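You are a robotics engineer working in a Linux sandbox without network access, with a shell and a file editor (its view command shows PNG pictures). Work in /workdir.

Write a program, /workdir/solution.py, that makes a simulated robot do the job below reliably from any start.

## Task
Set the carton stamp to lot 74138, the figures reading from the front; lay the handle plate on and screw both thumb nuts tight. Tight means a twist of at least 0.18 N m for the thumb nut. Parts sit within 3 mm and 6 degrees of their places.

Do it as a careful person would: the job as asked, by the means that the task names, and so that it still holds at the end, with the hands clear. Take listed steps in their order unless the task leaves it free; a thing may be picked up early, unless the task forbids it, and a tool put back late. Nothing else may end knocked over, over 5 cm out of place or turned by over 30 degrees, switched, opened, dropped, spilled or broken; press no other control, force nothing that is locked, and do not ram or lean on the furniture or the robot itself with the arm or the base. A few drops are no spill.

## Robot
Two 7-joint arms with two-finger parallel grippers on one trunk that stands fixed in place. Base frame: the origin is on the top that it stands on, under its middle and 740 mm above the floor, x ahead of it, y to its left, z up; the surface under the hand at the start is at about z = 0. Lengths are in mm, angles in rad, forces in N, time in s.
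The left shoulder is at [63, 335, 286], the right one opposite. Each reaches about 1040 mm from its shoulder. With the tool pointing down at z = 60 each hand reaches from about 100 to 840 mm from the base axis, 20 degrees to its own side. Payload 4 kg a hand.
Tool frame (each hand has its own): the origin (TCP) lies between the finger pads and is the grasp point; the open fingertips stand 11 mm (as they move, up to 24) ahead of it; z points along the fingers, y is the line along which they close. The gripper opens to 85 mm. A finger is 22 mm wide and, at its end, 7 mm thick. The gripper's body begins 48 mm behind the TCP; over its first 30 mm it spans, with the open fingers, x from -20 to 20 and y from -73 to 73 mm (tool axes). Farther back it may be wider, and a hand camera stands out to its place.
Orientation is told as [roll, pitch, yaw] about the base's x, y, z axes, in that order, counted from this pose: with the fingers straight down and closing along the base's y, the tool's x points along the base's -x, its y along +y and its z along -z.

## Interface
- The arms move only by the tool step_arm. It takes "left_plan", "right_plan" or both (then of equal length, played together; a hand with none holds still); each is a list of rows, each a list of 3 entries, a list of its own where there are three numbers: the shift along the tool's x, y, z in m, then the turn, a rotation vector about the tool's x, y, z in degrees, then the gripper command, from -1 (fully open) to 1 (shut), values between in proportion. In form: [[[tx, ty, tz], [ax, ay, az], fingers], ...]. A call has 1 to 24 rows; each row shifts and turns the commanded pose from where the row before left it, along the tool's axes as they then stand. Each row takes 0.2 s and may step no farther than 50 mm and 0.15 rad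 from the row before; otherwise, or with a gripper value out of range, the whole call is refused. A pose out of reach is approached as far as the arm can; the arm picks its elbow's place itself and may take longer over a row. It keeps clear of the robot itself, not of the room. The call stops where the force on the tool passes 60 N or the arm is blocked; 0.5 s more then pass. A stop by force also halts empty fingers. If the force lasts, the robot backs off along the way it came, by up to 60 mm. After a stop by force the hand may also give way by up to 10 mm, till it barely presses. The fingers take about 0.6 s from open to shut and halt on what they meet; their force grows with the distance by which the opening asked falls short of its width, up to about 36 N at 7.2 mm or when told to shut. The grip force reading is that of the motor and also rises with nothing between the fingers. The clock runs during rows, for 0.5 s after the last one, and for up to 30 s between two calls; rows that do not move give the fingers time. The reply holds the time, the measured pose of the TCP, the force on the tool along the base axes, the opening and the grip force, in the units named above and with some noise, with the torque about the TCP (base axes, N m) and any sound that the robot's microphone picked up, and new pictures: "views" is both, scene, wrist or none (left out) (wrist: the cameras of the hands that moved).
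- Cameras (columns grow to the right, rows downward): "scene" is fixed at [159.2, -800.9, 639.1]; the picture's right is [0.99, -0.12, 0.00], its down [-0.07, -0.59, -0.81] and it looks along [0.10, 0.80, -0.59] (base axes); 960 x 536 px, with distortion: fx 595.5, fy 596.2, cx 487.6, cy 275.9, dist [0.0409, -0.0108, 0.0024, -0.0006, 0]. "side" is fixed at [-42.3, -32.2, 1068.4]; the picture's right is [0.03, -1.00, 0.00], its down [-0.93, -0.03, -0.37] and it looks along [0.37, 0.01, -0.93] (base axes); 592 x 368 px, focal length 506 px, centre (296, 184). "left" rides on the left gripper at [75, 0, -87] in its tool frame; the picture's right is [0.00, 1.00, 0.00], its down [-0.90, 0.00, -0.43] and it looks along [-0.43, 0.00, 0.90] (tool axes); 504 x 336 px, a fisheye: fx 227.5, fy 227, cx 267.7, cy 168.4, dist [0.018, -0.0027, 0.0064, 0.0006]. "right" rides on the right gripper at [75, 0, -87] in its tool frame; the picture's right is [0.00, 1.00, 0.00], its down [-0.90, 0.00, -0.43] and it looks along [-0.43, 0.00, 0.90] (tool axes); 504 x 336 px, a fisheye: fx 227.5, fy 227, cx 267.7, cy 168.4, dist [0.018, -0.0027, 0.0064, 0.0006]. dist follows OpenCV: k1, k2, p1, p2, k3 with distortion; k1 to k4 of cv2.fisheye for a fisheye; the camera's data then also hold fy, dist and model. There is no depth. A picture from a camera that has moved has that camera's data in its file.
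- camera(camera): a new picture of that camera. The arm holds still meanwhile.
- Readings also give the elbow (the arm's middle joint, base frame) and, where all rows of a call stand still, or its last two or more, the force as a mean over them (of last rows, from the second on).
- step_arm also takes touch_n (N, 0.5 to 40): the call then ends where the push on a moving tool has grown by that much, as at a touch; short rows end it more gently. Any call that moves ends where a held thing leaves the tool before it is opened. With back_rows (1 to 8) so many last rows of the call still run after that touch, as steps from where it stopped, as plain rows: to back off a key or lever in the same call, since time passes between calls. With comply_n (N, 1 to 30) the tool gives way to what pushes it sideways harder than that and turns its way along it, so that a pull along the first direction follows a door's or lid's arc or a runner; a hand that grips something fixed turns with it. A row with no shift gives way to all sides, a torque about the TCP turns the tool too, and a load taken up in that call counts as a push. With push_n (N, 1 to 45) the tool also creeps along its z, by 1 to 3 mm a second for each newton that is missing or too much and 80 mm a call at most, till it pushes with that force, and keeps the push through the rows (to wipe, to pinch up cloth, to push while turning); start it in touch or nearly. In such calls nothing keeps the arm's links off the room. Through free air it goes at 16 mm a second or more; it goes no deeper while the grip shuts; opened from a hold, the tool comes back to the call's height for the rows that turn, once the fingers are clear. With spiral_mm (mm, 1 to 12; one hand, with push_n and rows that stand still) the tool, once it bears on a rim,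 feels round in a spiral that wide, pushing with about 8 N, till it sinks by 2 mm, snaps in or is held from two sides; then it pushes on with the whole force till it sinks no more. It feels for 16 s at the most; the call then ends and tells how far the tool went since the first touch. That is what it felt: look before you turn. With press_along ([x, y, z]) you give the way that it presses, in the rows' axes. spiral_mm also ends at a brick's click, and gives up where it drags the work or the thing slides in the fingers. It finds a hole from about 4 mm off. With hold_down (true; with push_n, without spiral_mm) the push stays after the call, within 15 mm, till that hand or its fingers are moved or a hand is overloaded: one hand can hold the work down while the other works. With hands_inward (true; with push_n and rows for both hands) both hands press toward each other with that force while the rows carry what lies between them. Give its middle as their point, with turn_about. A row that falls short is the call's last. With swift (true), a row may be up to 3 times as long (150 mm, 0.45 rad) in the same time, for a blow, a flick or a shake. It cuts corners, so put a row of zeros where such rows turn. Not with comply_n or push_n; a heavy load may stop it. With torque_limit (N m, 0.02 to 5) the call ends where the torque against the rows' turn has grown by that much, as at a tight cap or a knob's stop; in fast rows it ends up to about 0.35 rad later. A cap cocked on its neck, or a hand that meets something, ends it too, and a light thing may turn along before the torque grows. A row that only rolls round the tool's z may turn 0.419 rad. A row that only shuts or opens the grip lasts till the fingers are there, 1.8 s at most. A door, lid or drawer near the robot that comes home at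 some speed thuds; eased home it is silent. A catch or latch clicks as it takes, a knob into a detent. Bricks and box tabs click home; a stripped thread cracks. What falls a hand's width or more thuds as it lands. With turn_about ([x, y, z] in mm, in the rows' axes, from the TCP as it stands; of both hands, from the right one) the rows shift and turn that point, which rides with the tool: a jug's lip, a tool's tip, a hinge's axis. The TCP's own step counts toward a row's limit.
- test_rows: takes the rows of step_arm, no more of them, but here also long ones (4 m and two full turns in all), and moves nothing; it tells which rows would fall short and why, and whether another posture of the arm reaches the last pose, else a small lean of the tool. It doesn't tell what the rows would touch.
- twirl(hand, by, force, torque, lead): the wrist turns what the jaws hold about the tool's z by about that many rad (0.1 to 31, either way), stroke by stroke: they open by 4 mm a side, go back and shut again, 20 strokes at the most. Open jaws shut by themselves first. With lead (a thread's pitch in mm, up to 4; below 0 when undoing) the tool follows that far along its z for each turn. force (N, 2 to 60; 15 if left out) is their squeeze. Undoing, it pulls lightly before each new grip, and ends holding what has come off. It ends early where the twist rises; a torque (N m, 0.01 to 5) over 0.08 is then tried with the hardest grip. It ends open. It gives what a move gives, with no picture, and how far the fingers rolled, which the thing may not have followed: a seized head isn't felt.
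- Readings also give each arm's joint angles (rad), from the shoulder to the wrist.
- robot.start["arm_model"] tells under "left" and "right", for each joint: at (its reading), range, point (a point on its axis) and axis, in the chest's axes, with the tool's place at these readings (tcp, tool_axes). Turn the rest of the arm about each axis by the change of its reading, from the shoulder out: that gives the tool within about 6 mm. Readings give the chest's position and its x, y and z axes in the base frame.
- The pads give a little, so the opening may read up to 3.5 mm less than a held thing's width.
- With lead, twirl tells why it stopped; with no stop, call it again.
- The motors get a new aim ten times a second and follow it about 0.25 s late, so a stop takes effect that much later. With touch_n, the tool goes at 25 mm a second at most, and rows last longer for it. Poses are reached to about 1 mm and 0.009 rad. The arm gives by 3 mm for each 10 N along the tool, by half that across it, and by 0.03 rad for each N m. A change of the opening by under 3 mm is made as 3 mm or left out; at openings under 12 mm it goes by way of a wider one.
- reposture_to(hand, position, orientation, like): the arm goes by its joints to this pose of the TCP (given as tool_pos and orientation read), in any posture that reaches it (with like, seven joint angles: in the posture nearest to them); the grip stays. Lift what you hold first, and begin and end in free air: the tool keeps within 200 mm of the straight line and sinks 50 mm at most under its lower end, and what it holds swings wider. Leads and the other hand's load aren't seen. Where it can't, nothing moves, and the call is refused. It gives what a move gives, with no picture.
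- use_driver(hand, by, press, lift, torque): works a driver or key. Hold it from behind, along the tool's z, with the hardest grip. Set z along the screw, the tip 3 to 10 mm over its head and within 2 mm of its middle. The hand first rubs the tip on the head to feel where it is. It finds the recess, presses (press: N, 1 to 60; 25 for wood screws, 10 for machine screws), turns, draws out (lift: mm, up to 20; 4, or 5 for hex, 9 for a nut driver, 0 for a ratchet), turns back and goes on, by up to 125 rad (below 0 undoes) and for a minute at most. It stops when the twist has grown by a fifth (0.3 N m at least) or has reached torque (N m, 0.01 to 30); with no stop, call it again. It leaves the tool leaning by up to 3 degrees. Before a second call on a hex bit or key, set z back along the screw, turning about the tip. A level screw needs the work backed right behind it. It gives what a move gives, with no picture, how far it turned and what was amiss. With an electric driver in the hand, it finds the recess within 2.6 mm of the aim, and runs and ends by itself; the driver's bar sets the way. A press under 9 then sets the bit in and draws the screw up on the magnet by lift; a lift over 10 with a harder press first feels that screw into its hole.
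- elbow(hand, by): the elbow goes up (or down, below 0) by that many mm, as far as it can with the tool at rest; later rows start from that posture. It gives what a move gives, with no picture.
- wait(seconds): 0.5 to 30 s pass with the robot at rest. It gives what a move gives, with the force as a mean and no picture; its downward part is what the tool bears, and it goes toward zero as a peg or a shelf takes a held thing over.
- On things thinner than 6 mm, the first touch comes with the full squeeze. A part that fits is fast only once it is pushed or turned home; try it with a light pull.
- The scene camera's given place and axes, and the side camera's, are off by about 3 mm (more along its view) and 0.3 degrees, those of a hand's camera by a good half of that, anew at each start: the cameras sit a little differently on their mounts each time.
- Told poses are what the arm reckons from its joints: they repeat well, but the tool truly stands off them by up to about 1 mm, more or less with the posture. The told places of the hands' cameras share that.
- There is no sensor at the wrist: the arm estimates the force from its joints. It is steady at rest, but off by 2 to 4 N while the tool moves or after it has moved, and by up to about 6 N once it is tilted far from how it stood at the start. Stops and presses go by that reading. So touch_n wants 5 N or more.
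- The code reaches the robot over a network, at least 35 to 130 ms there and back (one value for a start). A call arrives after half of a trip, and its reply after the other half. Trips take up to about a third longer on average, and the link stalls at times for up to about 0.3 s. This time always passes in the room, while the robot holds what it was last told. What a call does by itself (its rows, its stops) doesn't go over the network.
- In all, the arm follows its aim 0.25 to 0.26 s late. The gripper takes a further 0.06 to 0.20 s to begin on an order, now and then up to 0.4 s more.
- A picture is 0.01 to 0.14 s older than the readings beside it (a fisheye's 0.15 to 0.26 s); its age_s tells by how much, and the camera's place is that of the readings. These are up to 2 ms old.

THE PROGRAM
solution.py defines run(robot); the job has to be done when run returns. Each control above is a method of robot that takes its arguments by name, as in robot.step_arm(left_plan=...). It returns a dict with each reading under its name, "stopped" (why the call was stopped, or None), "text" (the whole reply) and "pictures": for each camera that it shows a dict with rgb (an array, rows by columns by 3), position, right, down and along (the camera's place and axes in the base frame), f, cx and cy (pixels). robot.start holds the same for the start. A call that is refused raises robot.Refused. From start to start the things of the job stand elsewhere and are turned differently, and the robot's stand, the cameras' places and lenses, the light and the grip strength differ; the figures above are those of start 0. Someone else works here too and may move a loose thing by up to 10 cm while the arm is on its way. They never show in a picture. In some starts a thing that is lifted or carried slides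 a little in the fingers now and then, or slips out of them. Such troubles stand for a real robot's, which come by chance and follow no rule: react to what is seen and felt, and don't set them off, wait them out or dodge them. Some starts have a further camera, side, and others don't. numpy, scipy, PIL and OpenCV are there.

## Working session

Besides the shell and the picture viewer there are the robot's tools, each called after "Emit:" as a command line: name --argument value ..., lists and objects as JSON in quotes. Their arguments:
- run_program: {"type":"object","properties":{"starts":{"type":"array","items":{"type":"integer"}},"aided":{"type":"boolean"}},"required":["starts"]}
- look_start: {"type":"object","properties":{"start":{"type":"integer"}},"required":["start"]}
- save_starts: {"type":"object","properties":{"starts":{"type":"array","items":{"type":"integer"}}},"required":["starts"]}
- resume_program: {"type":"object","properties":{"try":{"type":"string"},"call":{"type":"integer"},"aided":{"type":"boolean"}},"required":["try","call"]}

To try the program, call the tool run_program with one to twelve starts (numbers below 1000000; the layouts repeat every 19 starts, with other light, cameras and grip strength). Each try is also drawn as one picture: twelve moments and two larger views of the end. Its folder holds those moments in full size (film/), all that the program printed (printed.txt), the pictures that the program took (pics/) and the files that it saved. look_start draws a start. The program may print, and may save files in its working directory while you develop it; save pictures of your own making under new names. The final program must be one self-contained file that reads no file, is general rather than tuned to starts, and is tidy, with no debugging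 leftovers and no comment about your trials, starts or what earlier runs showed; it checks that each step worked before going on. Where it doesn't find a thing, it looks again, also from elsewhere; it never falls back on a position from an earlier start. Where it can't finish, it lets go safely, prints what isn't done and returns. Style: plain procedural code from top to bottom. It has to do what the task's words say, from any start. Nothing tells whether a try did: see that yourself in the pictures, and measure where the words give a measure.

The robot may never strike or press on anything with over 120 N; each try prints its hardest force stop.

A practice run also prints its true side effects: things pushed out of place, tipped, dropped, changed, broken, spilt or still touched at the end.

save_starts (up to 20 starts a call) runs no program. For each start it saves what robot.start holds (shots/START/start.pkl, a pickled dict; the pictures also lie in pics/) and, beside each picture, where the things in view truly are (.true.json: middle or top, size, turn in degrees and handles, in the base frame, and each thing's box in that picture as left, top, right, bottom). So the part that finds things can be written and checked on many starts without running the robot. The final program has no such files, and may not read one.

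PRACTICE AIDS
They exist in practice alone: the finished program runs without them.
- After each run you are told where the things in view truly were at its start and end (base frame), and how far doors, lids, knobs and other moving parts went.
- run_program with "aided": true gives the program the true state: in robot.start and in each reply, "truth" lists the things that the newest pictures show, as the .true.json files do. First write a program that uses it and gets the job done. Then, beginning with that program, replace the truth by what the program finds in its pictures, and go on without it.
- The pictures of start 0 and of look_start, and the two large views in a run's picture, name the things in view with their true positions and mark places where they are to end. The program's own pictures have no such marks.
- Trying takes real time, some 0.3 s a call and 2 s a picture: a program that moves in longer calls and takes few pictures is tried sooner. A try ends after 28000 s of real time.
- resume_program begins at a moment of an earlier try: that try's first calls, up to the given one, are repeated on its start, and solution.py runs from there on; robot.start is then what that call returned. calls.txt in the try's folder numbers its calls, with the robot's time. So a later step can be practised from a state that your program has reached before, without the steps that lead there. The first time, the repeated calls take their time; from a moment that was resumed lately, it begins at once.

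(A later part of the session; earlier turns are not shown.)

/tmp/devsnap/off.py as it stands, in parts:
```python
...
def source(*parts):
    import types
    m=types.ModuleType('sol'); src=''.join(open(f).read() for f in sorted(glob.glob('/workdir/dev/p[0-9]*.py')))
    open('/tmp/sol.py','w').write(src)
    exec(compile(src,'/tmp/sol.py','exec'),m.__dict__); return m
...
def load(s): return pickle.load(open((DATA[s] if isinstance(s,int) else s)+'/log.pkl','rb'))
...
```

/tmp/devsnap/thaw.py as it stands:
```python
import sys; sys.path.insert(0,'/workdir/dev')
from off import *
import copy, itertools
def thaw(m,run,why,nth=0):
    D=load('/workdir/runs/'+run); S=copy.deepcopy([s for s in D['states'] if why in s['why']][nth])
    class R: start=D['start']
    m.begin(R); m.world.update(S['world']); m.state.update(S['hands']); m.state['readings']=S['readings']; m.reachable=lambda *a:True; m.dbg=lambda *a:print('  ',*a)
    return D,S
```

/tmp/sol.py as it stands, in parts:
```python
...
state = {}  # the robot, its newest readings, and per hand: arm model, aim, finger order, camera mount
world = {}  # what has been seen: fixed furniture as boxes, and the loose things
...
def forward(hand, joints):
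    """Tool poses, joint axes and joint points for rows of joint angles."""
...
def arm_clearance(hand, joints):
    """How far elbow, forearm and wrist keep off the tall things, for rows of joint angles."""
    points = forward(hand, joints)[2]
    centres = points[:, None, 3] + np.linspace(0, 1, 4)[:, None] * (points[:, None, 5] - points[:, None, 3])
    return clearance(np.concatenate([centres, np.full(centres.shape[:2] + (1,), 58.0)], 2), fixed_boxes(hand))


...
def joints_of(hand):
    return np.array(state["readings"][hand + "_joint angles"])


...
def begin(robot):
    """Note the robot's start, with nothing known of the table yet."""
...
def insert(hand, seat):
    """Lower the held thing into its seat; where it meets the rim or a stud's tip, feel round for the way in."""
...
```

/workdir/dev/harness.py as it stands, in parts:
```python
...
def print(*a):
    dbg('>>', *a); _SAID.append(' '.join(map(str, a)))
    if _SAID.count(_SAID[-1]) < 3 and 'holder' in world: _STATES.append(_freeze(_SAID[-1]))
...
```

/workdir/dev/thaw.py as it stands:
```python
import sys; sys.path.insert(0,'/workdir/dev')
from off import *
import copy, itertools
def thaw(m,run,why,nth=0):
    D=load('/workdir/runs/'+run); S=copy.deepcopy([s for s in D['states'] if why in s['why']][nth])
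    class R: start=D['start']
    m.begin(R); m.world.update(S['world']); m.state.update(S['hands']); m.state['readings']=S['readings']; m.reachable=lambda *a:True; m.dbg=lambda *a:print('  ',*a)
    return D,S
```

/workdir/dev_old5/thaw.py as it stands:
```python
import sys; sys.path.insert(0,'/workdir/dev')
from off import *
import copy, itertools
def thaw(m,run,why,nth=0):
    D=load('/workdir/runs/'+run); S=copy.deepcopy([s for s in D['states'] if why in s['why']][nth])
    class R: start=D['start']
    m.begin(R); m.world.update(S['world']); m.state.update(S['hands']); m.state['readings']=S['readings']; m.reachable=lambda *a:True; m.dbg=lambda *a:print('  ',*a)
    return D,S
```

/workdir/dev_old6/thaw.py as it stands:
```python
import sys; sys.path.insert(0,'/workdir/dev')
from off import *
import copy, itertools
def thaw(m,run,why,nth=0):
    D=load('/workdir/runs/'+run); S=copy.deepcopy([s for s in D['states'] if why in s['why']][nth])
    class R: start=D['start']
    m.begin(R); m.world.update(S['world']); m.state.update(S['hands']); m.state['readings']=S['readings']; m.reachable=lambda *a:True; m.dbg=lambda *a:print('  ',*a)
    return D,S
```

```bash
cd /workdir && grep -n "blocked" runs/018_start104/debug.txt | cut -c1-260; n=$(grep -n "blocked" runs/018_start104/debug.txt | head -1 | cut -d: -f1); sed -n "$((n-14)),$((n+10))p" runs/018_start104/debug.txt | grep -v "wait r" | cut -c1-220; grep -l "arm was blocked" runs/01[1-8]_*/debug.txt
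```

```text
214:   [202] t=297.1 step_arm l  p=[430.6, 255.8, 162.8] o=[-0.012, 0.965, 1.14] gap=19.6 g=23.1 F=[2.8, -1.4, 1.0] the left upper arm leant on something, up to 21 N stops so far: 1 stopped in row 23 (left hand): the arm was blocked; the commanded pose is now 
215:>> the left hand did not get where it was sent (stopped in row 23 (left hand): the arm was blocked; the commanded pose is now the measured one)
   [186] t=270.5 reposture_to r  p=[523.8, 56.4, 526.8] o=[0.333, 0.408, -1.599] gap=84.7 g=0.1 F=[0.9, 1.4, -0.6] [ 0.59  0.4  -0.1   0.78 -0.03  1.45  0.79]
   [187] t=272.9 reposture_to r  p=[442.9, -328.5, 858.3] o=[1.194, 0.731, -1.829] gap=84.7 g=0.1 F=[2.8, 1.9, 1.6] [ 0.01 -0.25  0.    0.9   0.01  1.2   0.8 ]
   [188] t=274.5 step_arm l  p=[443.9, 328.3, 858.6] o=[1.267, -0.41, -1.443] gap=39.5 g=0.2 F=[1.4, -2.6, 0.1]
   [189] t=278.4 reposture_to l  p=[575.5, 285.9, 452.9] o=[0.344, 0.105, -2.136] gap=39.5 g=0.0 F=[1.7, -1.0, 0.9] [ 0.19  0.24  0.23  1.18 -0.16  1.38 -0.96]
   [190] t=282.2 reposture_to l  p=[433.9, 246.9, 169.2] o=[-0.007, -0.529, -3.077] gap=39.5 g=0.1 F=[2.2, -0.2, -0.3] [ 0.4   0.73  0.45  1.46 -0.3   1.56  0.06]
   [192] t=283.3 step_arm l  p=[433.7, 246.6, 81.9] o=[-0.007, -0.531, -3.074] gap=39.5 g=0.0 F=[0.5, 0.6, 0.1]
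    agree type [411.84 245.21  12.95] 90.0 [0.38 0.18]
   [195] t=285.5 step_arm l  p=[433.0, 246.6, 69.8] o=[0.003, -0.527, -3.063] gap=39.5 g=0.1 F=[1.9, 0.0, 0.6]
   [196] t=287.7 step_arm l {'touch_n': 10} p=[433.3, 247.3, 31.1] o=[-0.004, -0.522, -3.058] gap=39.5 g=0.1 F=[0.2, -1.1, -0.4]
   [197] t=288.9 step_arm l  p=[433.3, 247.5, 32.1] o=[-0.004, -0.522, -3.058] gap=19.6 g=23.0 F=[1.1, -1.3, -0.2]
   [198] t=290.1 step_arm l  p=[433.1, 246.9, 81.9] o=[-0.004, -0.522, -3.058] gap=19.6 g=22.6 F=[0.6, 0.1, 0.0]
  in hand type [ 0.12 -0.01  0.02] [ 0.   -0.09 -0.  ] 0.58 0.58 [411.9  245.32  63.17]
   [202] t=297.1 step_arm l  p=[430.6, 255.8, 162.8] o=[-0.012, 0.965, 1.14] gap=19.6 g=23.1 F=[2.8, -1.4, 1.0] the left upper arm leant on something, up to 21 N stops so far: 1 stopped in row 23 (left hand): the arm was
>> the left hand did not get where it was sent (stopped in row 23 (left hand): the arm was blocked; the commanded pose is now the measured one)
   [204] t=299.5 step_arm l  p=[430.6, 255.8, 162.8] o=[-0.012, 0.965, 1.14] gap=19.6 g=22.7 F=[2.9, -1.4, 1.1] the left upper arm leant on something, up to 10 N stops so far: 1
  in hand type [-0.02 -0.    1.87] [ 0.    2.33 -0.  ] 0.72 0.41 [423.45 239.4  138.8 ]
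   [208] t=304.4 step_arm l  p=[209.5, 75.6, 67.3] o=[0.004, 1.009, 1.056] gap=19.6 g=23.1 F=[2.0, -0.4, 1.1] the left upper arm leant on something, up to 14 N stops so far: 1
  in hand type [-0.06 -0.01 -0.  ] [-0.    0.05  0.  ] 0.57 0.57 [200.25  59.18  43.59]
   [211] t=306.6 step_arm l  p=[209.6, 75.5, 61.3] o=[0.005, 1.007, 1.06] gap=19.6 g=23.4 F=[3.0, -0.8, 1.3] stops so far: 1
   [212] t=307.9 step_arm l {'touch_n': 6} p=[209.7, 75.4, 47.5] o=[0.005, 1.005, 1.058] gap=19.6 g=22.9 F=[2.7, -1.2, 0.5] stops so far: 1
runs/018_start104/debug.txt
```

```bash
cd /workdir && grep -c "leant" runs/01[0-8]_*/debug.txt | grep -v ":0"; python - <<'EOF'
import sys; sys.path.insert(0,'dev')
from thaw import *
m=source(); D=load('/workdir/runs/018_start104')
S=[s for s in D['states'] if 'blocked' in s['why']][0]
class R: start=D['start']
m.begin(R); m.world.update(S['world']); m.state.update(S['hands']); m.state['readings']=S['readings']
print(S['readings']['left_joint angles'],S['readings']['left_elbow'],S['readings']['text'][-400:])
for f,h in m.world['tall']: print(f[:3,3],h)
q=m.joints_of('left'); print(m.forward('left',q)[2][0], m.arm_clearance('left',q[None]))
for e in D['log']:
    if 190<e['call']<212: print(e['call'],e['joints']['left'],m.forward('left',e['joints']['left'])[2][0,3])
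EOF
sed -n '195,203p' runs/018_start104/debug.txt | cut -c1-200; grep -n "staging" runs/018_start104/debug.txt | head -3; ls runs/018_start104 runs/018_start104/film; sed -n '200,206p' runs/018_start104/calls.txt | cut -c1-300
```

```text
runs/018_start104/debug.txt:5
[-0.66, 0.88, -0.555, 1.646, -0.365, 1.312, 2.354] [310.9, 531.9, 555.9] .908, 0.009, 1.194, 0.798]
right_elbow: [-45.9, -337.0, 693.0]
left joints allow a turn about the tool's z of: [2.269, -6.109]
the left upper arm leant on something, up to 21 N
chest position: [0.0, -0.2, 285.6]
chest axes: [[1.0, 0.0, 0.0001], [0.0, 1.0, 0.0003], [-0.0001, -0.0003, 1.0]]
stops so far: 1
stopped in row 23 (left hand): the arm was blocked; the commanded pose is now the measured one
[537.97 -98.8  128.17] [213. 156.  13.]
[593.24 -90.07  59.93] [213.  60.  60.]
[733.   0. 500.] [  50. 1500. 1500.]
[  0. 632. 500.] [1500.   50. 1500.]
[[ 60.   329.9  157.3 ]
 [ 56.66 334.14 285.6 ]
 [180.91 438.62 419.62]
 [310.6  532.52 556.24]
 [458.79 501.9  412.69]
 [533.36 489.17 338.57]
 [477.99 362.89 243.48]] [-8.52]
194 [ 0.38  0.85  0.41  1.53 -0.35  1.37  0.09] [358.12 217.25 560.43]
200 [ 0.38  0.85  0.43  1.54 -0.36  1.36  0.09] [358.28 217.56 560.37]
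206 [-0.66  0.88 -0.56  1.65 -0.36  1.31  2.35] [310.6  532.52 556.24]
210 [-0.47  1.15 -0.78  2.38 -0.64  0.33  2.64] [397.56 508.69 462.25]
    agree type [204.81 301.7   13.66] 83.1 [0.43 0.66]
    agree type [204.81 301.7   13.66] 83.1 [0.39 0.48]
figure 7 [0.68 0.64 0.05]
staging type left 3.3 1.5 1 39.3 19.3 [420.  240.   19.4] 0.0 [30.21 60.  ]
   [185] t=267.9 step_arm r  p=[182.6, 255.0, 170.2] o=[-0.351, -0.002, -1.047] gap=84.7 g=0.1 F=[0.1, -0.1, 0.6]
   [186] t=270.5 reposture_to r  p=[523.8, 56.4, 526.8] o=[0.333, 0.408, -1.599] gap=84.7 g=0.1 F=[0.9, 1.4, -0.6] [ 0.59  0.4  -0.1   0.78 -0.03  1.45  0.79]
   [187] t=272.9 reposture_to r  p=[442.9, -328.5, 858.3] o=[1.194, 0.731, -1.829] gap=84.7 g=0.1 F=[2.8, 1.9, 1.6] [ 0.01 -0.25  0.    0.9   0.01  1.2   0.8 ]
   [188] t=274.5 step_arm l  p=[443.9, 328.3, 858.6] o=[1.267, -0.41, -1.443] gap=39.5 g=0.2 F=[1.4, -2.6, 0.1]
   [189] t=278.4 reposture_to l  p=[575.5, 285.9, 452.9] o=[0.344, 0.105, -2.136] gap=39.5 g=0.0 F=[1.7, -1.0, 0.9] [ 0.19  0.24  0.23  1.18 -0.16  1.38 -0.96]
198:staging type left 3.3 1.5 1 39.3 19.3 [420.  240.   19.4] 0.0 [30.21 60.  ]
270:staging type right 8.7 2.8 1 58.8 38.8 [420.   260.    12.85] 90.0 [7.04 0.  ]
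302:staging type right 3.1 1.3 1 39.3 19.3 [420.  260.   19.4] 0.0 [30. 60.]
runs/018_start104:
calls.txt
debug.txt
film
film.png
log.pkl
pics
printed.txt
solution.py

runs/018_start104/film:
00_0s.png
01_63s.png
02_87s.png
03_130s.png
04_188s.png
05_268s.png
06_331s.png
07_459s.png
08_670s.png
09_1002s.png
10_1111s.png
11_1251s.png
200 291.3 s camera
201 291.9 s test_rows
202 297.1 s step_arm
203 298.7 s wait
204 299.5 s step_arm
205 300.6 s wait
206 300.7 s camera
```

View /workdir/runs/018_start104/film.png

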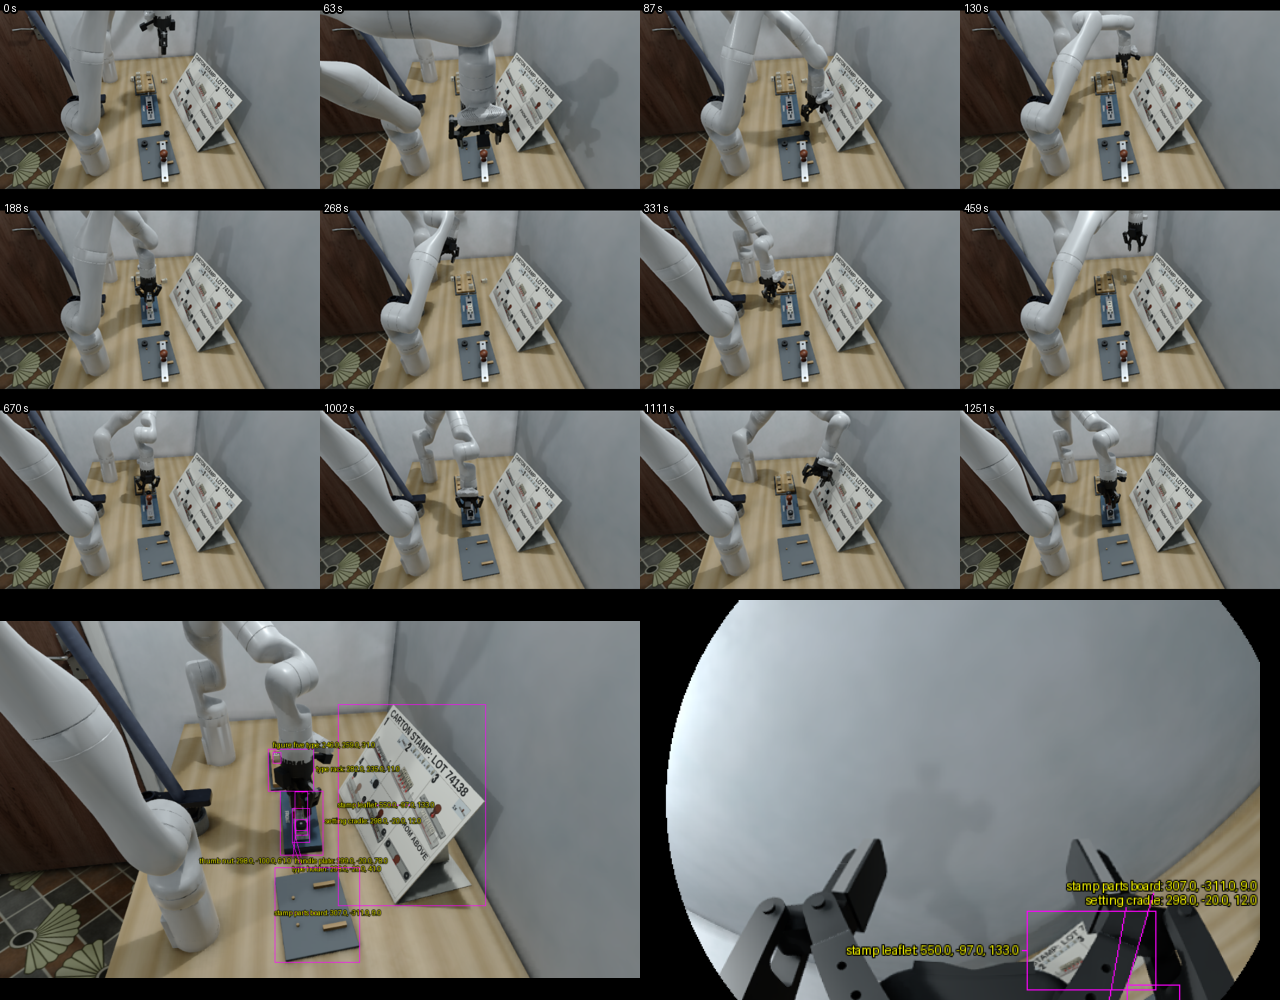

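```bash
cd /workdir; ls; wc -l dev/*.py; cat build.sh final.sh
```

```text
build.sh
dev
dev_old1
dev_old2
dev_old3
dev_old4
dev_old5
dev_old6
final.sh
ins.sh
mk.py
mkres.sh
mockall.sh
moved.py
pics
runs
shots
show2.py
show_truth.py
solution.py
start0
story.sh
t.py
t2.py
v1.png
v2.png
v3.png
v_side0.png
v_side1.png
v_side2.png
v_side3.png
v_side4.png
    42 dev/base.py
    36 dev/bench.py
    11 dev/benchshow.py
    33 dev/cam.py
    33 dev/collect.py
    26 dev/e1.py
    41 dev/e2.py
    44 dev/e3.py
    58 dev/harness.py
    30 dev/mkworlds.py
    20 dev/mkworlds2.py
   125 dev/mock.py
    14 dev/mont.py
    64 dev/off.py
   582 dev/p1_motion.py
   166 dev/p2_camera.py
   230 dev/p3_shapes.py
   353 dev/p4_things.py
   172 dev/p5_seek.py
   316 dev/p6_handle.py
   295 dev/p7_job.py
    12 dev/resume.py
     8 dev/thaw.py
  2711 total
#!/bin/sh
cd /workdir && cat dev/p[0-9]*.py dev/harness.py > solution.py && python3 -m pyflakes solution.py 2>/dev/null | head; python3 -c "import ast;ast.parse(open('/workdir/solution.py').read())"
#!/bin/bash
# builds the program without the development harness
cd /workdir; cat dev/p[0-9]*.py | grep -v "^ *dbg(" | python -c "import sys; sys.stdout.write(sys.stdin.read().rstrip() + '\n')" > ${1:-solution.py}
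```

```bash
cd /workdir; cat dev/p1_motion.py dev/p2_camera.py
```

```text
"""Set the carton stamp to its lot number, lay the handle plate on and tighten both thumb nuts.

The hand cameras find the furniture and the loose parts by fitting their shapes to the pictures. A part that cannot
be taken straight to its seat is first stood upright on a free part of the table. Each part is looked at before it
is grasped, in the hand, and in its seat.

Lengths are in mm and angles in rad. A pose is a 4 x 4 matrix in the robot's base frame.
"""
import itertools
import re

import cv2
import numpy as np
from scipy import ndimage
from scipy.spatial import ConvexHull
from scipy.spatial.transform import Rotation

LOT = "74138"
HANDS = ("left", "right")
OTHER = {"left": "right", "right": "left"}
X, Y, Z = np.eye(3)
DOWN = np.diag([-1.0, 1.0, -1.0])
FULL_GAP = 85.0
NO_LOAD = np.zeros((0, 4))
REST = [0, -0.25, 0, 0.9, 0, 1.2]  # the first six joints of an idle arm
RAISED = [0.35, 0.1, 0, 1.45]  # the first four joints of an arm that holds its wrist high over the table
TRAVEL_HEIGHTS = (0, 110, 135, 160, 200, 260, 330)
RETREATS = (  # a first height, a last height, and the share of the way to the table's middle
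    (110, 170, 0), (170, 260, 0), (110, 200, 0.25), (110, 260, 0.5), (170, 260, 0.5), (110, 330, 1))

state = {}  # the robot, its newest readings, and per hand: arm model, aim, finger order, camera mount
world = {}  # what has been seen: fixed furniture as boxes, and the loose things


class Trouble(Exception):
    """A step did not work; the caller looks again and tries anew."""


# ---------------------------------------------------------------- geometry

def unit(v):
    return v / (np.linalg.norm(v, axis=-1, keepdims=True) + 1e-12)


def rot(vector):
    """Rotation matrices of rotation vectors."""
    vector = np.array(vector, float)
    return Rotation.from_rotvec(vector.reshape(-1, 3)).as_matrix().reshape(vector.shape + (3,))


def rotvec(matrix):
    """Rotation vectors of rotation matrices."""
    return Rotation.from_matrix(matrix.reshape(-1, 3, 3)).as_rotvec().reshape(matrix.shape[:-1])


def about(axis, angle):
    return rot(np.multiply.outer(angle, axis))


def pose(turn=np.eye(3), place=(0, 0, 0)):
    turn, place = np.asarray(turn), np.asarray(place, float)
    result = np.zeros(np.broadcast_shapes(turn.shape[:-2], place.shape[:-1]) + (4, 4))
    result[..., :3, :3], result[..., :3, 3], result[..., 3, 3] = turn, place, 1
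    return result


def shift(*place):
    return pose(place=place)


def inverse(frame):
    return np.linalg.inv(frame)


def carry(frame, points):
    """Points given in a frame (or in each of many frames), in the frame's parent."""
    return np.asarray(points, float) @ np.swapaxes(frame[..., :3, :3], -1, -2) + frame[..., None, :3, 3]


def spot(frame, point):
    return frame[..., :3, :3] @ np.asarray(point, float) + frame[..., :3, 3]


def heading(vector):
    return np.arctan2(vector[..., 1], vector[..., 0])


def lean(frame):
    """Angle between a frame's z and the vertical."""
    return np.arccos(np.clip(frame[..., 2, 2], -1, 1))


def apart(a, b):
    """Distance and angle between two poses."""
    turn = b[..., :3, :3] @ np.swapaxes(a[..., :3, :3], -1, -2)
    angle = np.arccos(np.clip((np.trace(turn, axis1=-2, axis2=-1) - 1) / 2, -1, 1))
    return np.linalg.norm(b[..., :3, 3] - a[..., :3, 3], axis=-1), angle


def glide(a, b, steps, long_way=False):
    """Poses on a straight way from a (left out) to b, turning about the vertical and tilting evenly."""
    turn = b[:3, :3] @ a[:3, :3].T
    quaternion = Rotation.from_matrix(turn).as_quat(canonical=True)
    twist = 2 * np.arctan2(quaternion[2], quaternion[3])
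    tilt = rotvec(about(Z, -twist) @ turn)
    if long_way:
        twist -= 2 * np.pi * np.sign(twist)
    share = np.arange(1, steps + 1) / steps
    return pose(about(Z, share * twist) @ about(tilt, share) @ a[:3, :3],
                a[:3, 3] + np.outer(share, b[:3, 3] - a[:3, 3]))


def lifted(frame, height):
    """The pose, raised to that height if it is lower."""
    return shift(0, 0, max(0.0, height - frame[2, 3])) @ frame


# ---------------------------------------------------------------- arm kinematics

def arm_model(start, hand):
    told = start["arm_model"][hand]
    chest = pose(np.array(start["chest axes"]).T, start["chest position"])
    axes, points = unit(np.array(told["axis"]) @ chest[:3, :3].T), carry(chest, told["point"])
    twists = np.zeros((7, 4, 4))
    twists[:, :3, :3] = np.cross(np.eye(3), axes[:, None])
    twists[:, :3, 3] = np.cross(points, axes)
    tool = chest @ pose(rot(rotvec(np.array(told["tool_axes"]).T)), told["tcp"])
    return dict(at=np.array(told["at"]), range=np.array(told["range"]), axes=axes, points=points,
                twists=twists, tool=tool)


def forward(hand, joints):
    """Tool poses, joint axes and joint points for rows of joint angles."""
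    arm = state[hand]["arm"]
    change = (np.atleast_2d(joints) - arm["at"])[..., None, None]
    frame, axes, points = np.tile(np.eye(4), (len(change), 1, 1)), [], []
    for i, twist in enumerate(arm["twists"]):
        axes.append(frame[:, :3, :3] @ arm["axes"][i])
        points.append(spot(frame, arm["points"][i]))
        frame = frame @ (np.eye(4) + np.sin(change[:, i]) * twist + (1 - np.cos(change[:, i])) * twist @ twist)
    return frame @ arm["tool"], np.stack(axes, 1), np.stack(points, 1)


def converge(hand, joints, goals, rounds):
    """Move rows of joint angles toward their goal poses by the smallest steps, as the arm does."""
    for _ in range(rounds):
        tool, axes, points = forward(hand, joints)
        turn = goals[:, :3, :3] @ np.swapaxes(tool[:, :3, :3], 1, 2)
        skew = (turn - np.swapaxes(turn, 1, 2)) / 2
        error = np.hstack([(goals - tool)[:, :3, 3] / 1000, skew[:, [2, 0, 1], [1, 2, 0]]])
        rates = np.concatenate([np.cross(axes, tool[:, None, :3, 3] - points) / 1000, axes], 2)
        step = rates @ np.linalg.solve(np.swapaxes(rates, 1, 2) @ rates + 1e-5 * np.eye(6), error[..., None])
        joints = joints + np.clip(step[..., 0], -0.5, 0.5)
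    return joints


def euler_zyz(turn, branch):
    first = np.arctan2(branch * turn[:, 1, 2], branch * turn[:, 0, 2])
    second = branch * np.arccos(np.clip(turn[:, 2, 2], -1, 1))
    return np.stack([first, second, np.arctan2(branch * turn[:, 2, 1], -branch * turn[:, 2, 0])], 1)


def wrist_span(hand, goals):
    """The way from the shoulder to the wrist for tool poses, and the lengths of upper arm and forearm."""
    tool, _, points = forward(hand, np.zeros(7))
    shoulder, elbow, wrist = points[0, [1, 3, 5]]
    span = goals[..., :3, 3] - goals[..., :3, 2] * (tool[0, 2, 3] - wrist[2]) - shoulder
    return span, elbow[2] - shoulder[2], wrist[2] - elbow[2]


def in_reach(hand, goals):
    """A quick test that the elbow need be neither folded up nor stretched out."""
    span, upper, fore = wrist_span(hand, goals)
    length = np.linalg.norm(span, axis=-1)
    bend = np.arccos(np.clip((length ** 2 - upper ** 2 - fore ** 2) / (2 * upper * fore), -1, 1))
    return (bend > 0.62) & (bend < state[hand]["arm"]["range"][3, 1] - 0.04)


def postures(hand, goals):
    """Several elbow-up postures for each of the tool poses: an array of goals x postures x 7."""
    straight, axes, _ = forward(hand, np.zeros(7))
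    signs = np.sign(axes[0].sum(1))
    span, upper, fore = wrist_span(hand, goals)
    length = np.linalg.norm(span, axis=1)
    bend = np.arccos(np.clip((length ** 2 - upper ** 2 - fore ** 2) / (2 * upper * fore), -0.95, 0.99))
    rise = np.arctan2(fore * np.sin(bend), upper + fore * np.cos(bend))
    plane = about(Z, heading(span)) @ about(Y, np.arccos(span[:, 2] / length) - rise)
    found = []
    for swivel, branch in itertools.product((0.02, -0.35, 0.35), (1, -1)):
        shoulder = rot(unit(span) * swivel) @ plane
        one, two = euler_zyz(shoulder, 1), euler_zyz(shoulder, -1)
        first = np.where((np.abs(one).sum(1) < np.abs(two).sum(1))[:, None], one, two)
        wrist = np.swapaxes(shoulder @ about(Y, bend), 1, 2) @ goals[:, :3, :3] @ straight[0, :3, :3].T
        found.append(np.column_stack([first, bend, euler_zyz(wrist, branch)]) * signs)
    joints = converge(hand, np.stack(found, 1).reshape(-1, 7), np.repeat(goals, len(found), 0), 4)
    return ((joints + np.pi) % (2 * np.pi) - np.pi).reshape(len(goals), -1, 7)


def leeway(hand, joints):
    """How far each joint is from the nearer end of its range."""
    low, high = state[hand]["arm"]["range"].T
    return np.minimum(joints - low, high - joints)


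def trace(hand, joints, paths):
    """Follow each path from its row of joint angles: how far the joints stay from their ends, and the last angles.

    A joint that starts at its end counts as being a little way off it."""
    margin, passed, credit = np.full(len(joints), 0.5), [joints], np.maximum(0.07 - leeway(hand, joints), 0)
    for goals in np.swapaxes(paths, 0, 1):
        before, joints = joints, converge(hand, joints, goals, 2)
        distance, angle = apart(forward(hand, joints)[0], goals)
        margin = np.minimum(margin, (leeway(hand, joints) + credit).min(1))
        margin[(distance > 2) | (angle > 0.02) | (np.abs(joints - before).max(1) > 0.9)] = -1
        passed.append(joints)
    gaps = arm_clearance(hand, np.vstack(passed)).reshape(len(passed), -1)
    margin[(gaps < np.minimum(gaps[0] - 5 + np.arange(len(passed))[:, None], 10)).any(0)] = -1
    return margin, joints


# ---------------------------------------------------------------- keeping clear

def box(frame, centre, size):
    return frame @ shift(*centre), np.array(size, float) / 2


def box_distance(points, frame, half):
    beyond = np.abs((points - frame[:3, 3]) @ frame[:3, :3]) - half
    return np.linalg.norm(np.maximum(beyond, 0), axis=-1) + np.minimum(beyond.max(-1), 0)


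def clearance(spheres, boxes):
    """For sets of spheres (x, y, z, radius), the least gap to the table and the boxes, counted up to 30 mm."""
    flat = spheres.reshape(-1, 4)
    gaps = np.minimum(flat[:, 2] - flat[:, 3], 30.0)
    x, y, z, reach = np.ascontiguousarray(flat.T) + np.array([[0], [0], [0], [30.0]])
    for frame, half in boxes:
        extent = np.abs(frame[:3, :3]) @ half
        near = np.flatnonzero((z - reach < frame[2, 3] + extent[2]) & (np.abs(y - frame[1, 3]) - reach < extent[1]))
        near = near[np.abs(x[near] - frame[0, 3]) - reach[near] < extent[0]]
        gaps[near] = np.minimum(gaps[near], box_distance(flat[near, :3], frame, half) - flat[near, 3])
    return gaps.reshape(spheres.shape[:-1]).min(-1)


def moved_spheres(frames, spheres):
    points = carry(frames, spheres[:, :3])
    return np.concatenate([points, np.broadcast_to(spheres[:, 3:], points.shape[:-1] + (1,))], -1)


def fingertip(gap):
    """How far the fingertips stand ahead of the TCP at that opening."""
    return np.sqrt(57.2 ** 2 - (gap / 2 - 4.9) ** 2) - 32.3


def hand_spheres(gap):
    """The hand and wrist as spheres in the tool frame; all but the fingers have some room to spare."""
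    tip, pad = fingertip(gap), gap / 2
    knee, hip = np.array([pad + 19, tip - 47]), np.array([66 + gap / 20, -57 - gap / 3])
    half = [(x, pad + y, tip - z, 0) for x in (-11, -4, 4, 11) for y, z in ((0, 0), (7, 0), (13, 6))]
    half += [(x, pad + y, tip - z, 0) for x in (-11, 11) for y in (0, 13) for z in (9, 18, 27, 36)]
    half += [(x, *(knee + share * (hip - knee)), 14) for x in (-8, 8) for share in (0, 0.33, 0.67, 1)]
    half += [(x, pad + 6, tip - 47, 9) for x in (-12, 12)]
    half += [(0, 12, -68, 22), (0, 26, -85, 24), (-43, 9, -90, 18), (-43, 9, -108, 18), (78, 6, -90, 24),
             (58, 28, -152, 28)]
    spheres = half + [(x, -y, z, r) for x, y, z, r in half]
    spheres += [(52, 0, -108, 16), (62, 0, -152, 28), (0, 0, -118, 48), (0, 0, -155, 50), (0, 0, -200, 54),
                (0, 0, -255, 56), (0, 0, -310, 60)]
    return np.array(spheres, float)


def bar(a, b, width):
    """A box along the line from a to b."""
    along = unit(b - a)
    side = unit(np.cross(along, [0.01, 1, 0.02]))
    return box(pose(np.column_stack([side, np.cross(along, side), along]), (a + b) / 2), (0, 0, 0),
               (width, width, np.linalg.norm(b - a)))


def stand_boxes():
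    return [box(np.eye(4), (-10, 0, 55), (190, 100, 110)), bar(100 * Z, np.array([-160.0, 0, 700]), 70)]


def column_boxes(hand):
    """The round column that carries an arm, with the shoulder on top."""
    foot = state[hand]["arm"]["points"][0] * [1, 1, 0]
    column = [box(pose(about(Z, i * np.pi / 4), foot), (0, 0, 170), (98, 41, 340)) for i in range(4)]
    return column + [box(shift(*foot), (0, 0, 285), (98, 130, 110))]


def arm_boxes(hand, joints=None):
    """The column, upper arm, forearm and hand of an arm, as it stands or in a given posture."""
    tool, _, points = forward(hand, joints_of(hand) if joints is None else joints)
    chain = [points[0, 1] + 50 * Z, points[0, 3], points[0, 5], tool[0, :3, 3]]
    return column_boxes(hand) + [bar(a, b, 104) for a, b in zip(chain, chain[1:])]


def fixed_boxes(hand):
    """The tall things that the whole arm has to keep off: walls, leaflet, the stand and the other arm.

    An arm leaves its rest only after the other one has gone to rest."""
    return world["tall"] + stand_boxes() + arm_boxes(OTHER[hand], REST + [0] if resting(hand) else None)


def obstacles(hand, but=()):
    """Everything that a hand has to keep off, as boxes."""
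    return fixed_boxes(hand) + column_boxes(hand) + boxes_of(but)


def arm_clearance(hand, joints):
    """How far elbow, forearm and wrist keep off the tall things, for rows of joint angles."""
    points = forward(hand, joints)[2]
    centres = points[:, None, 3] + np.linspace(0, 1, 4)[:, None] * (points[:, None, 5] - points[:, None, 3])
    return clearance(np.concatenate([centres, np.full(centres.shape[:2] + (1,), 58.0)], 2), fixed_boxes(hand))


def hand_clearance(frames, gap, boxes, load=NO_LOAD):
    return clearance(moved_spheres(frames, np.vstack([hand_spheres(gap), load])), boxes)


# ---------------------------------------------------------------- moving

def joints_of(hand):
    return np.array(state["readings"][hand + "_joint angles"])


def tool_of(hand):
    turn = Rotation.from_euler("xyz", state["readings"][hand + "_orientation"]).as_matrix()
    return pose(turn @ DOWN, state["readings"][hand + "_tool_pos"])


def gap_of(hand):
    return state["readings"][hand + "_finger_gap"]


def note(hand, reply, aim=None):
    """Keep a reply's readings, and the pose that the hand is now told to hold."""
    state["readings"] = reply
    state[hand]["aim"] = tool_of(hand)
    if aim is not None and not reply["stopped"]:
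        distance, angle = apart(aim, tool_of(hand))
        if distance < 4 and angle < 0.04:
            state[hand]["aim"] = aim
    return reply


def row_between(hand, here, there):
    step = inverse(here) @ there
    return [(step[:3, 3] / 1000).tolist(), np.degrees(rotvec(step[:3, :3])).tolist(), state[hand]["grip"]]
< truncated lines 349-466 >
...ints"][0] * [0, 0.3, 0] + 340 * X
    for first, height, share in RETREATS:
        corner = climbed(hand, here, first, gap, NO_LOAD)
        end = lifted(pose(eased[:3, :3], corner[:3, 3] + share * (homeward - corner[:3, 3]) * [1, 1, 0]), height)
        way = np.concatenate([[here], route([here, corner, end])])
        if hand_clearance(end[None], FULL_GAP, obstacles(hand))[0] > 20 and keeps_clear(hand, way, gap, NO_LOAD):
            margin, after = trace(hand, joints[None], way[None])
            if margin[0] > 0:
                yield after[0], way[1:]


def can_enter(hand, joints, gap):
    """Whether the arm can come down into a posture from high above the table."""
    return any(swing_is_clear(hand, np.r_[high[:4], end[4:]], end)
               for end, _ in retreats(hand, joints, gap) for high in (RAISED, REST))


def swings_to(hand, joints, first):
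    """A retreat, and the postures to swing through from there toward a new one; the given detour is tried first."""
    starts = list(retreats(hand, joints_of(hand), gap_of(hand))) or [(joints_of(hand), state[hand]["aim"][None])]
    pairs = list(itertools.product(starts, retreats(hand, joints, gap_of(hand))))
    for detour, ((start, way), (end, _)) in itertools.product(np.roll(range(4), -first), pairs):
        between = [[], [np.r_[RAISED, 0, 1.3, (start[6] + end[6]) / 2]],
                   [np.r_[RAISED, start[4:]], np.r_[RAISED, end[4:]]],
                   [np.r_[REST[:4], start[4:]], np.r_[REST[:4], end[4:]]]][detour]
        stops = [start, *between, end]
        if all(swing_is_clear(hand, a, b) for a, b in zip(stops, stops[1:])):
            return way, stops[1:]
    raise Trouble(f"the {hand} arm finds no way to another posture")


def repose(hand, joints):
    """Take another posture by way of the free air above the table."""
    for first in range(4):
        way, stops = swings_to(hand, joints, first)
        if apart(way[-1], state[hand]["aim"])[0] > 10:
            move(hand, way)
        if all(swing(hand, stop) for stop in stops):
            return
    raise Trouble(f"the {hand} arm does not swing to another posture")


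def resting(hand):
    return np.abs(joints_of(hand)[:6] - REST).max() < 0.25


def rest(hand):
    """Fold an idle arm up high, out of the other one's way."""
    if not resting(hand):
        choices = np.array([REST + [roll] for roll in (np.clip(joints_of(hand)[6], -2, 2), 0, 1.5, -1.5)])
        gaps = hand_clearance(forward(hand, choices)[0], FULL_GAP, obstacles(hand))
        repose(hand, choices[gaps.argmax()])


def ways(hand, here, joints, path, gap, load):
    """Clear ways from a pose and posture to the first pose of a path, after which the arm can follow the path."""
    for long_way, height in itertools.product((False, True), TRAVEL_HEIGHTS):
        up, over = (climbed(hand, end, height, gap, load) if height else end for end in (here, path[0]))
        across = bowed(hand, np.concatenate([[up], route([up, over], long_way)]))
        way = np.concatenate([[here], route([here, up]), across[1:], route([over, path[0]])])
        way = way[np.r_[True, np.hypot(*apart(way[:-1], way[1:])) > 1e-3]]
        whole = np.concatenate([way, route(path)])
        if keeps_clear(hand, way, gap, load) and trace(hand, joints[None], whole[None])[0][0] > 0.03:
            yield way[min(1, len(way) - 1):]


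def way_to(hand, path):
    """A way that the robot agrees to, from where the hand is to the first pose of a path; None if there is none."""
    clear = ways(hand, state[hand]["aim"], joints_of(hand), path, gap_of(hand), state[hand]["load"])
    return next((way for way in clear if reachable(hand, np.concatenate([way, route(path)]))), None)


def go(hand, path, joints, gap):
    """Bring the empty hand to the first pose of a path, in a posture from which the whole path can be followed.

    The fingers take the opening that is wanted there before they set out, unless they lack the room for it."""
    roomy = hand_clearance(state[hand]["aim"][None], gap, obstacles(hand))[0] > 10
    if gap < gap_of(hand) - 3 or roomy and gap > gap_of(hand) + 3:
        fingers(hand, gap)
    way = None if resting(hand) else way_to(hand, path)
    if way is None:
        repose(hand, joints)
        way = way_to(hand, path)
    if way is None:
        raise Trouble(f"the {hand} arm cannot follow its path")
    move(hand, way)
    if gap > gap_of(hand) + 1:
        fingers(hand, gap)


def best_paths(hand, paths, costs, gaps):
    """Of equally long paths, those that the arm can enter and follow, the cheapest first: cost, index and posture."""
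    if not len(paths):
        return
    joints = postures(hand, paths[:, 0])
    count = joints.shape[1]
    margin, last = trace(hand, joints.reshape(-1, 7), np.repeat(paths, count, 0))
    margin[arm_clearance(hand, joints.reshape(-1, 7)) < 15] = -1
    margin = np.minimum(margin.reshape(-1, count), leeway(hand, joints).min(2))
    most = np.maximum(np.abs(joints), np.abs(last.reshape(joints.shape)))
    effort = np.abs(joints - joints_of(hand))[..., [0, 2, 4, 6]].max(2) * 0.3 + most[..., [2, 4]] @ [0.1, 0.4]
    total = np.where(margin > 0.05, np.asarray(costs)[:, None] + effort + 4 * np.maximum(0.25 - margin, 0), np.inf)
    for index in np.argsort(total.min(1))[:8]:
        cost, first = total[index].min(), joints[index, total[index].argmin()]
        if np.isfinite(cost) and can_enter(hand, first, gaps[index]):
            yield cost + 1.5 * resting(hand), index, first


def begin(robot):
    """Note the robot's start, with nothing known of the table yet."""
    state.update(robot=robot, readings=robot.start, random=np.random.default_rng(0), surveys=0)
    world.update(tall=[], low=[], clutter=[], things=[], views=[], moved=False)
    for hand in HANDS:
        state[hand] = dict(arm=arm_model(robot.start, hand), aim=tool_of(hand), grip=-1.0,
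                           thing=None, load=NO_LOAD, mount=NOMINAL_MOUNT)


# ---------------------------------------------------------------- hand cameras

NOMINAL_MOUNT = pose(about(Y, np.radians(-25.5)) @ about(Z, np.pi / 2), (75, 0, -87))
DOWNWARD = np.array([about(Z, yaw) @ rot(0.35 * tilt) @ DOWN
                     for yaw in np.arange(12) * np.pi / 6 for tilt in (0 * Z, X, -X, Y, -Y)])
DISC = cv2.getStructuringElement(cv2.MORPH_ELLIPSE, (9, 9))
PAINTS = ("wood", "ivory", "red", "blue", "slate", "dark", "bore", "steel", "paper", "shade")


def above(values, limit, width):
    """A soft comparison with a limit, from -1 to 1."""
    return np.clip((values - limit) / width, -1, 1)


def colours_of(rgb):
    """Warmth, greenness and lightness of each pixel."""
    red, green, blue = np.moveaxis(np.log(cv2.GaussianBlur(rgb.astype(np.float32), (0, 0), 0.9) + 4), 2, 0)
    return np.dstack([red - blue, green - (red + blue) / 2, (red + green + blue) / 3])


def table_colour(pictures):
    """The colour of the well-lit table, which fills most of the pictures."""
    colours = np.vstack([colours_of(picture["rgb"])[20:200:3, 90:420:3].reshape(-1, 3) for picture in pictures])
    colours = colours[colours[:, 2] > np.percentile(colours[:, 2], 40)]
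    return np.median(colours[colours[:, 0] > np.percentile(colours[:, 0], 80) - 0.15], 0)


def paint_maps(rgb, table):
    """How much each pixel looks like each paint, from -1 to 1; colours are judged against the table's."""
    warmth, green, light = np.moveaxis(colours_of(rgb) - table.astype(np.float32), 2, 0)
    lit = light[(np.abs(warmth) < 0.09) & (light > -0.7)]
    light = light - (np.percentile(lit, 65) if len(lit) > 3000 else 0)
    unprinted = cv2.morphologyEx(light, cv2.MORPH_CLOSE, DISC)
    around = cv2.morphologyEx(light, cv2.MORPH_CLOSE, np.ones((45, 45), np.uint8))
    hollow = cv2.morphologyEx(light, cv2.MORPH_BLACKHAT, np.ones((17, 17), np.uint8))
    reddish = np.minimum(above(0.15 * warmth - green, 0.13, 0.05), above(light, -2.6, 0.3))
    grey = above(-warmth, 0.13 + 0.1 * np.minimum(light, 0), 0.06)
    maps = dict(wood=[-grey, -reddish, above(light, -2.2, 0.3)],
                ivory=[grey, above(warmth, -0.35, 0.05), above(unprinted, -0.85, 0.25), -reddish],
                red=[reddish],
                blue=[above(-warmth, 0.48 - 0.13 * np.minimum(light, 0), 0.06), above(-green, -0.12, 0.05)],
                slate=[above(-warmth, 0.22, 0.08), above(-light, 0.05, 0.12), above(-green, -0.12, 0.05)],
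                dark=[above(-warmth, 0.0, 0.12), above(-light, 0.5, 0.15), above(around - light, 0.25, 0.2)],
                bore=[above(hollow, 0.3, 0.3), above(-light, 0.7, 0.3)],
                steel=[grey, above(warmth, -0.5, 0.06),
                       above(light, -0.45 + 0.5 * above(-warmth, 0.42, 0.05).clip(0), 0.25)],
                paper=[grey, above(unprinted, -0.45, 0.25), above(warmth, -0.45, 0.05)],
                shade=[-light])
    return np.dstack([np.min(maps[paint], 0) for paint in PAINTS])


def finger_boxes(gap):
    """The parts of the hand that its camera sees, in the tool frame."""
    tip, boxes = fingertip(gap), [box(np.eye(4), (0, 0, -95), (44, 90, 66))]
    for side in (1, -1):
        knee, hip = np.array([0, side * (gap / 2 + 16), tip - 44]), np.array([0, side * 45, -75])
        boxes += [box(np.eye(4), (0, side * (gap / 2 + 4), tip - 19), (23, 9, 39)),
                  box(np.eye(4), (0, side * (gap / 2 + 10), tip - 26), (20, 10, 36)),
                  box(np.eye(4), (knee + hip) / 2, (36, abs(knee[1] - hip[1]) + 28, knee[2] - hip[2] + 12))]
    return boxes


def uncovered(view, boxes):
    """A mask of the pixels that look at the table past all of the boxes."""
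    height, width = view["rgb"].shape[:2]
    eye = view["camera"][:3, 3]
    sights = rays(view, np.dstack(np.meshgrid(np.arange(1, width, 3.0), np.arange(1, height, 3.0))))
    ends = eye + sights * (eye[2] / np.maximum(-sights[..., 2:], 0.1))
    return cv2.resize((~blocked(eye, ends, boxes)).astype(np.float32), (width, height))


def view_of(hand, picture, tool, gap):
    """A picture with its lens, the pose of the tool that carried the camera, and maps made from it."""
    rgb = picture["rgb"]
    view = dict(hand=hand, tool=tool, gap=gap, rgb=rgb, focal=np.array([picture["f"], picture["fy"]]),
                centre=np.array([picture["cx"], picture["cy"]]), dist=np.array(picture["dist"]),
                camera=tool @ state[hand]["mount"], smooth=cv2.GaussianBlur(rgb.astype(np.float32), (0, 0), 0.6))
    view["unprinted"] = cv2.morphologyEx(view["smooth"], cv2.MORPH_CLOSE, DISC)
    lens = cv2.circle(np.zeros(rgb.shape[:2], np.float32), view["centre"].astype(int), 250, 1, -1)
    lens *= uncovered(view, [(tool @ frame, half) for frame, half in finger_boxes(gap)])
    view["open"] = cv2.erode(lens, np.ones((5, 5), np.uint8), borderValue=0)
    view["known"] = view["open"] * uncovered(view, stand_boxes() + arm_boxes("left")[:-1] + arm_boxes("right")[:-1])
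    return view


def painted(view):
    """Add the paint maps to a view, without the walls and the leaflet, which are as pale as the types."""
    view["known"] = view["known"] * uncovered(view, world["tall"])
    view["paints"] = paint_maps(view["rgb"], state[view["hand"]]["table"]) * view["known"][..., None]
    return view


def snap(hand):
    """A view from a hand's camera, once the arm has come to rest."""
    state["readings"] = state["robot"].wait(seconds=0.5)
    return view_of(hand, state["robot"].camera(camera=hand)["pictures"][hand], tool_of(hand), gap_of(hand))


def bend_of(view, angle):
    square, (a, b, c, d) = angle * angle, view["dist"]
    return 1 + square * (a + square * (b + square * (c + square * d)))


def project(view, points):
    """Pixels of points in the base frame."""
    local = (points - view["camera"][:3, 3]) @ view["camera"][:3, :3]
    radius = np.hypot(local[..., 0], local[..., 1]) + 1e-9
    angle = np.arctan2(radius, local[..., 2])
    return local[..., :2] * (angle * bend_of(view, angle) / radius)[..., None] * view["focal"] + view["centre"]


def rays(view, pixels):
    """Unit directions of pixels in the base frame."""
    flat = (pixels - view["centre"]) / view["focal"]
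    radius = np.linalg.norm(flat, axis=-1) + 1e-9
    angle = radius
    for _ in range(6):
        angle = radius / bend_of(view, angle)
    local = np.concatenate([flat * (np.sin(angle) / radius)[..., None], np.cos(angle)[..., None]], -1)
    return local @ view["camera"][:3, :3].T


def blocked(eye, points, boxes):
    """Whether a box stands between the eye (or each of many eyes) and each point."""
    hidden = np.zeros(np.broadcast_shapes(eye.shape, points.shape)[:-1], bool)
    for frame, half in boxes:
        start, way = (eye - frame[:3, 3]) @ frame[:3, :3], (points - eye) @ frame[:3, :3] + 1e-9
        one, two = (-half - start) / way, (half - start) / way
        enter, leave = np.minimum(one, two).max(-1), np.maximum(one, two).min(-1)
        hidden |= (enter < leave) & (enter < 0.998) & (leave > 0)
    return hidden


def look_at(target, distance, earlier=(), facing=None, but=()):
    """A view of a point from about that distance, from a direction unlike those of earlier views."""
    sights = unit(np.array([(0, 0.05, 1), (0, -0.3, 1), (0.45, -0.15, 1), (-0.45, -0.15, 1), (0, 0.3, 1)]))
    offsets = carry(NOMINAL_MOUNT, np.vstack([sights * distance, sights * (distance + 45)]))
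    tools = pose(DOWNWARD[:, None], target - np.einsum("tij,sj->tsi", DOWNWARD, offsets)).reshape(-1, 4, 4)
    eyes = spot(tools, NOMINAL_MOUNT[:3, 3])
    bearings = unit(eyes - target)
    costs = 1.5 * np.abs(np.arccos(bearings[:, 2]) - 0.5) + 1.2 * (np.pi - lean(tools))
    if facing is not None:
        costs = 4 * np.arccos(bearings @ unit(facing)) + 0.5 * (np.pi - lean(tools))
    costs += 0.03 * (np.linalg.norm(eyes - target, axis=1) - distance) + 0.15 * state["random"].random(len(costs))
    for view in earlier:
        costs += 8 * np.maximum(0.8 - np.arccos(np.clip(bearings @ unit(view["camera"][:3, 3] - target), -1, 1)), 0)
    options = []
    for hand in HANDS:
        usable = in_reach(hand, tools) & (bearings[:, 2] > 0.5)
        for gap in (FULL_GAP, 40):
            usable[usable] = hand_clearance(tools[usable], gap, obstacles(hand)) > 18 if usable.any() else False
        total = costs + 4.0 * blocked(eyes, target, obstacles(hand, but))
        total += 0.3 * apart(tools, state[hand]["aim"])[1] * (not resting(hand))
        picks = np.flatnonzero(usable)[np.argsort(total[usable])][:40]
        best = itertools.islice(best_paths(hand, tools[picks, None], total[picks], [FULL_GAP] * len(picks)), 2)
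        options += [(cost, hand, tools[picks[index]], joints) for cost, index, joints in best]
    for _, hand, tool, joints in sorted(options, key=lambda option: option[0]):
        try:
            rest(OTHER[hand])
            go(hand, tool[None], joints, FULL_GAP)
            return painted(snap(hand))
        except Trouble as trouble:
            print(trouble)
    raise Trouble("no camera can be brought to look there")
```

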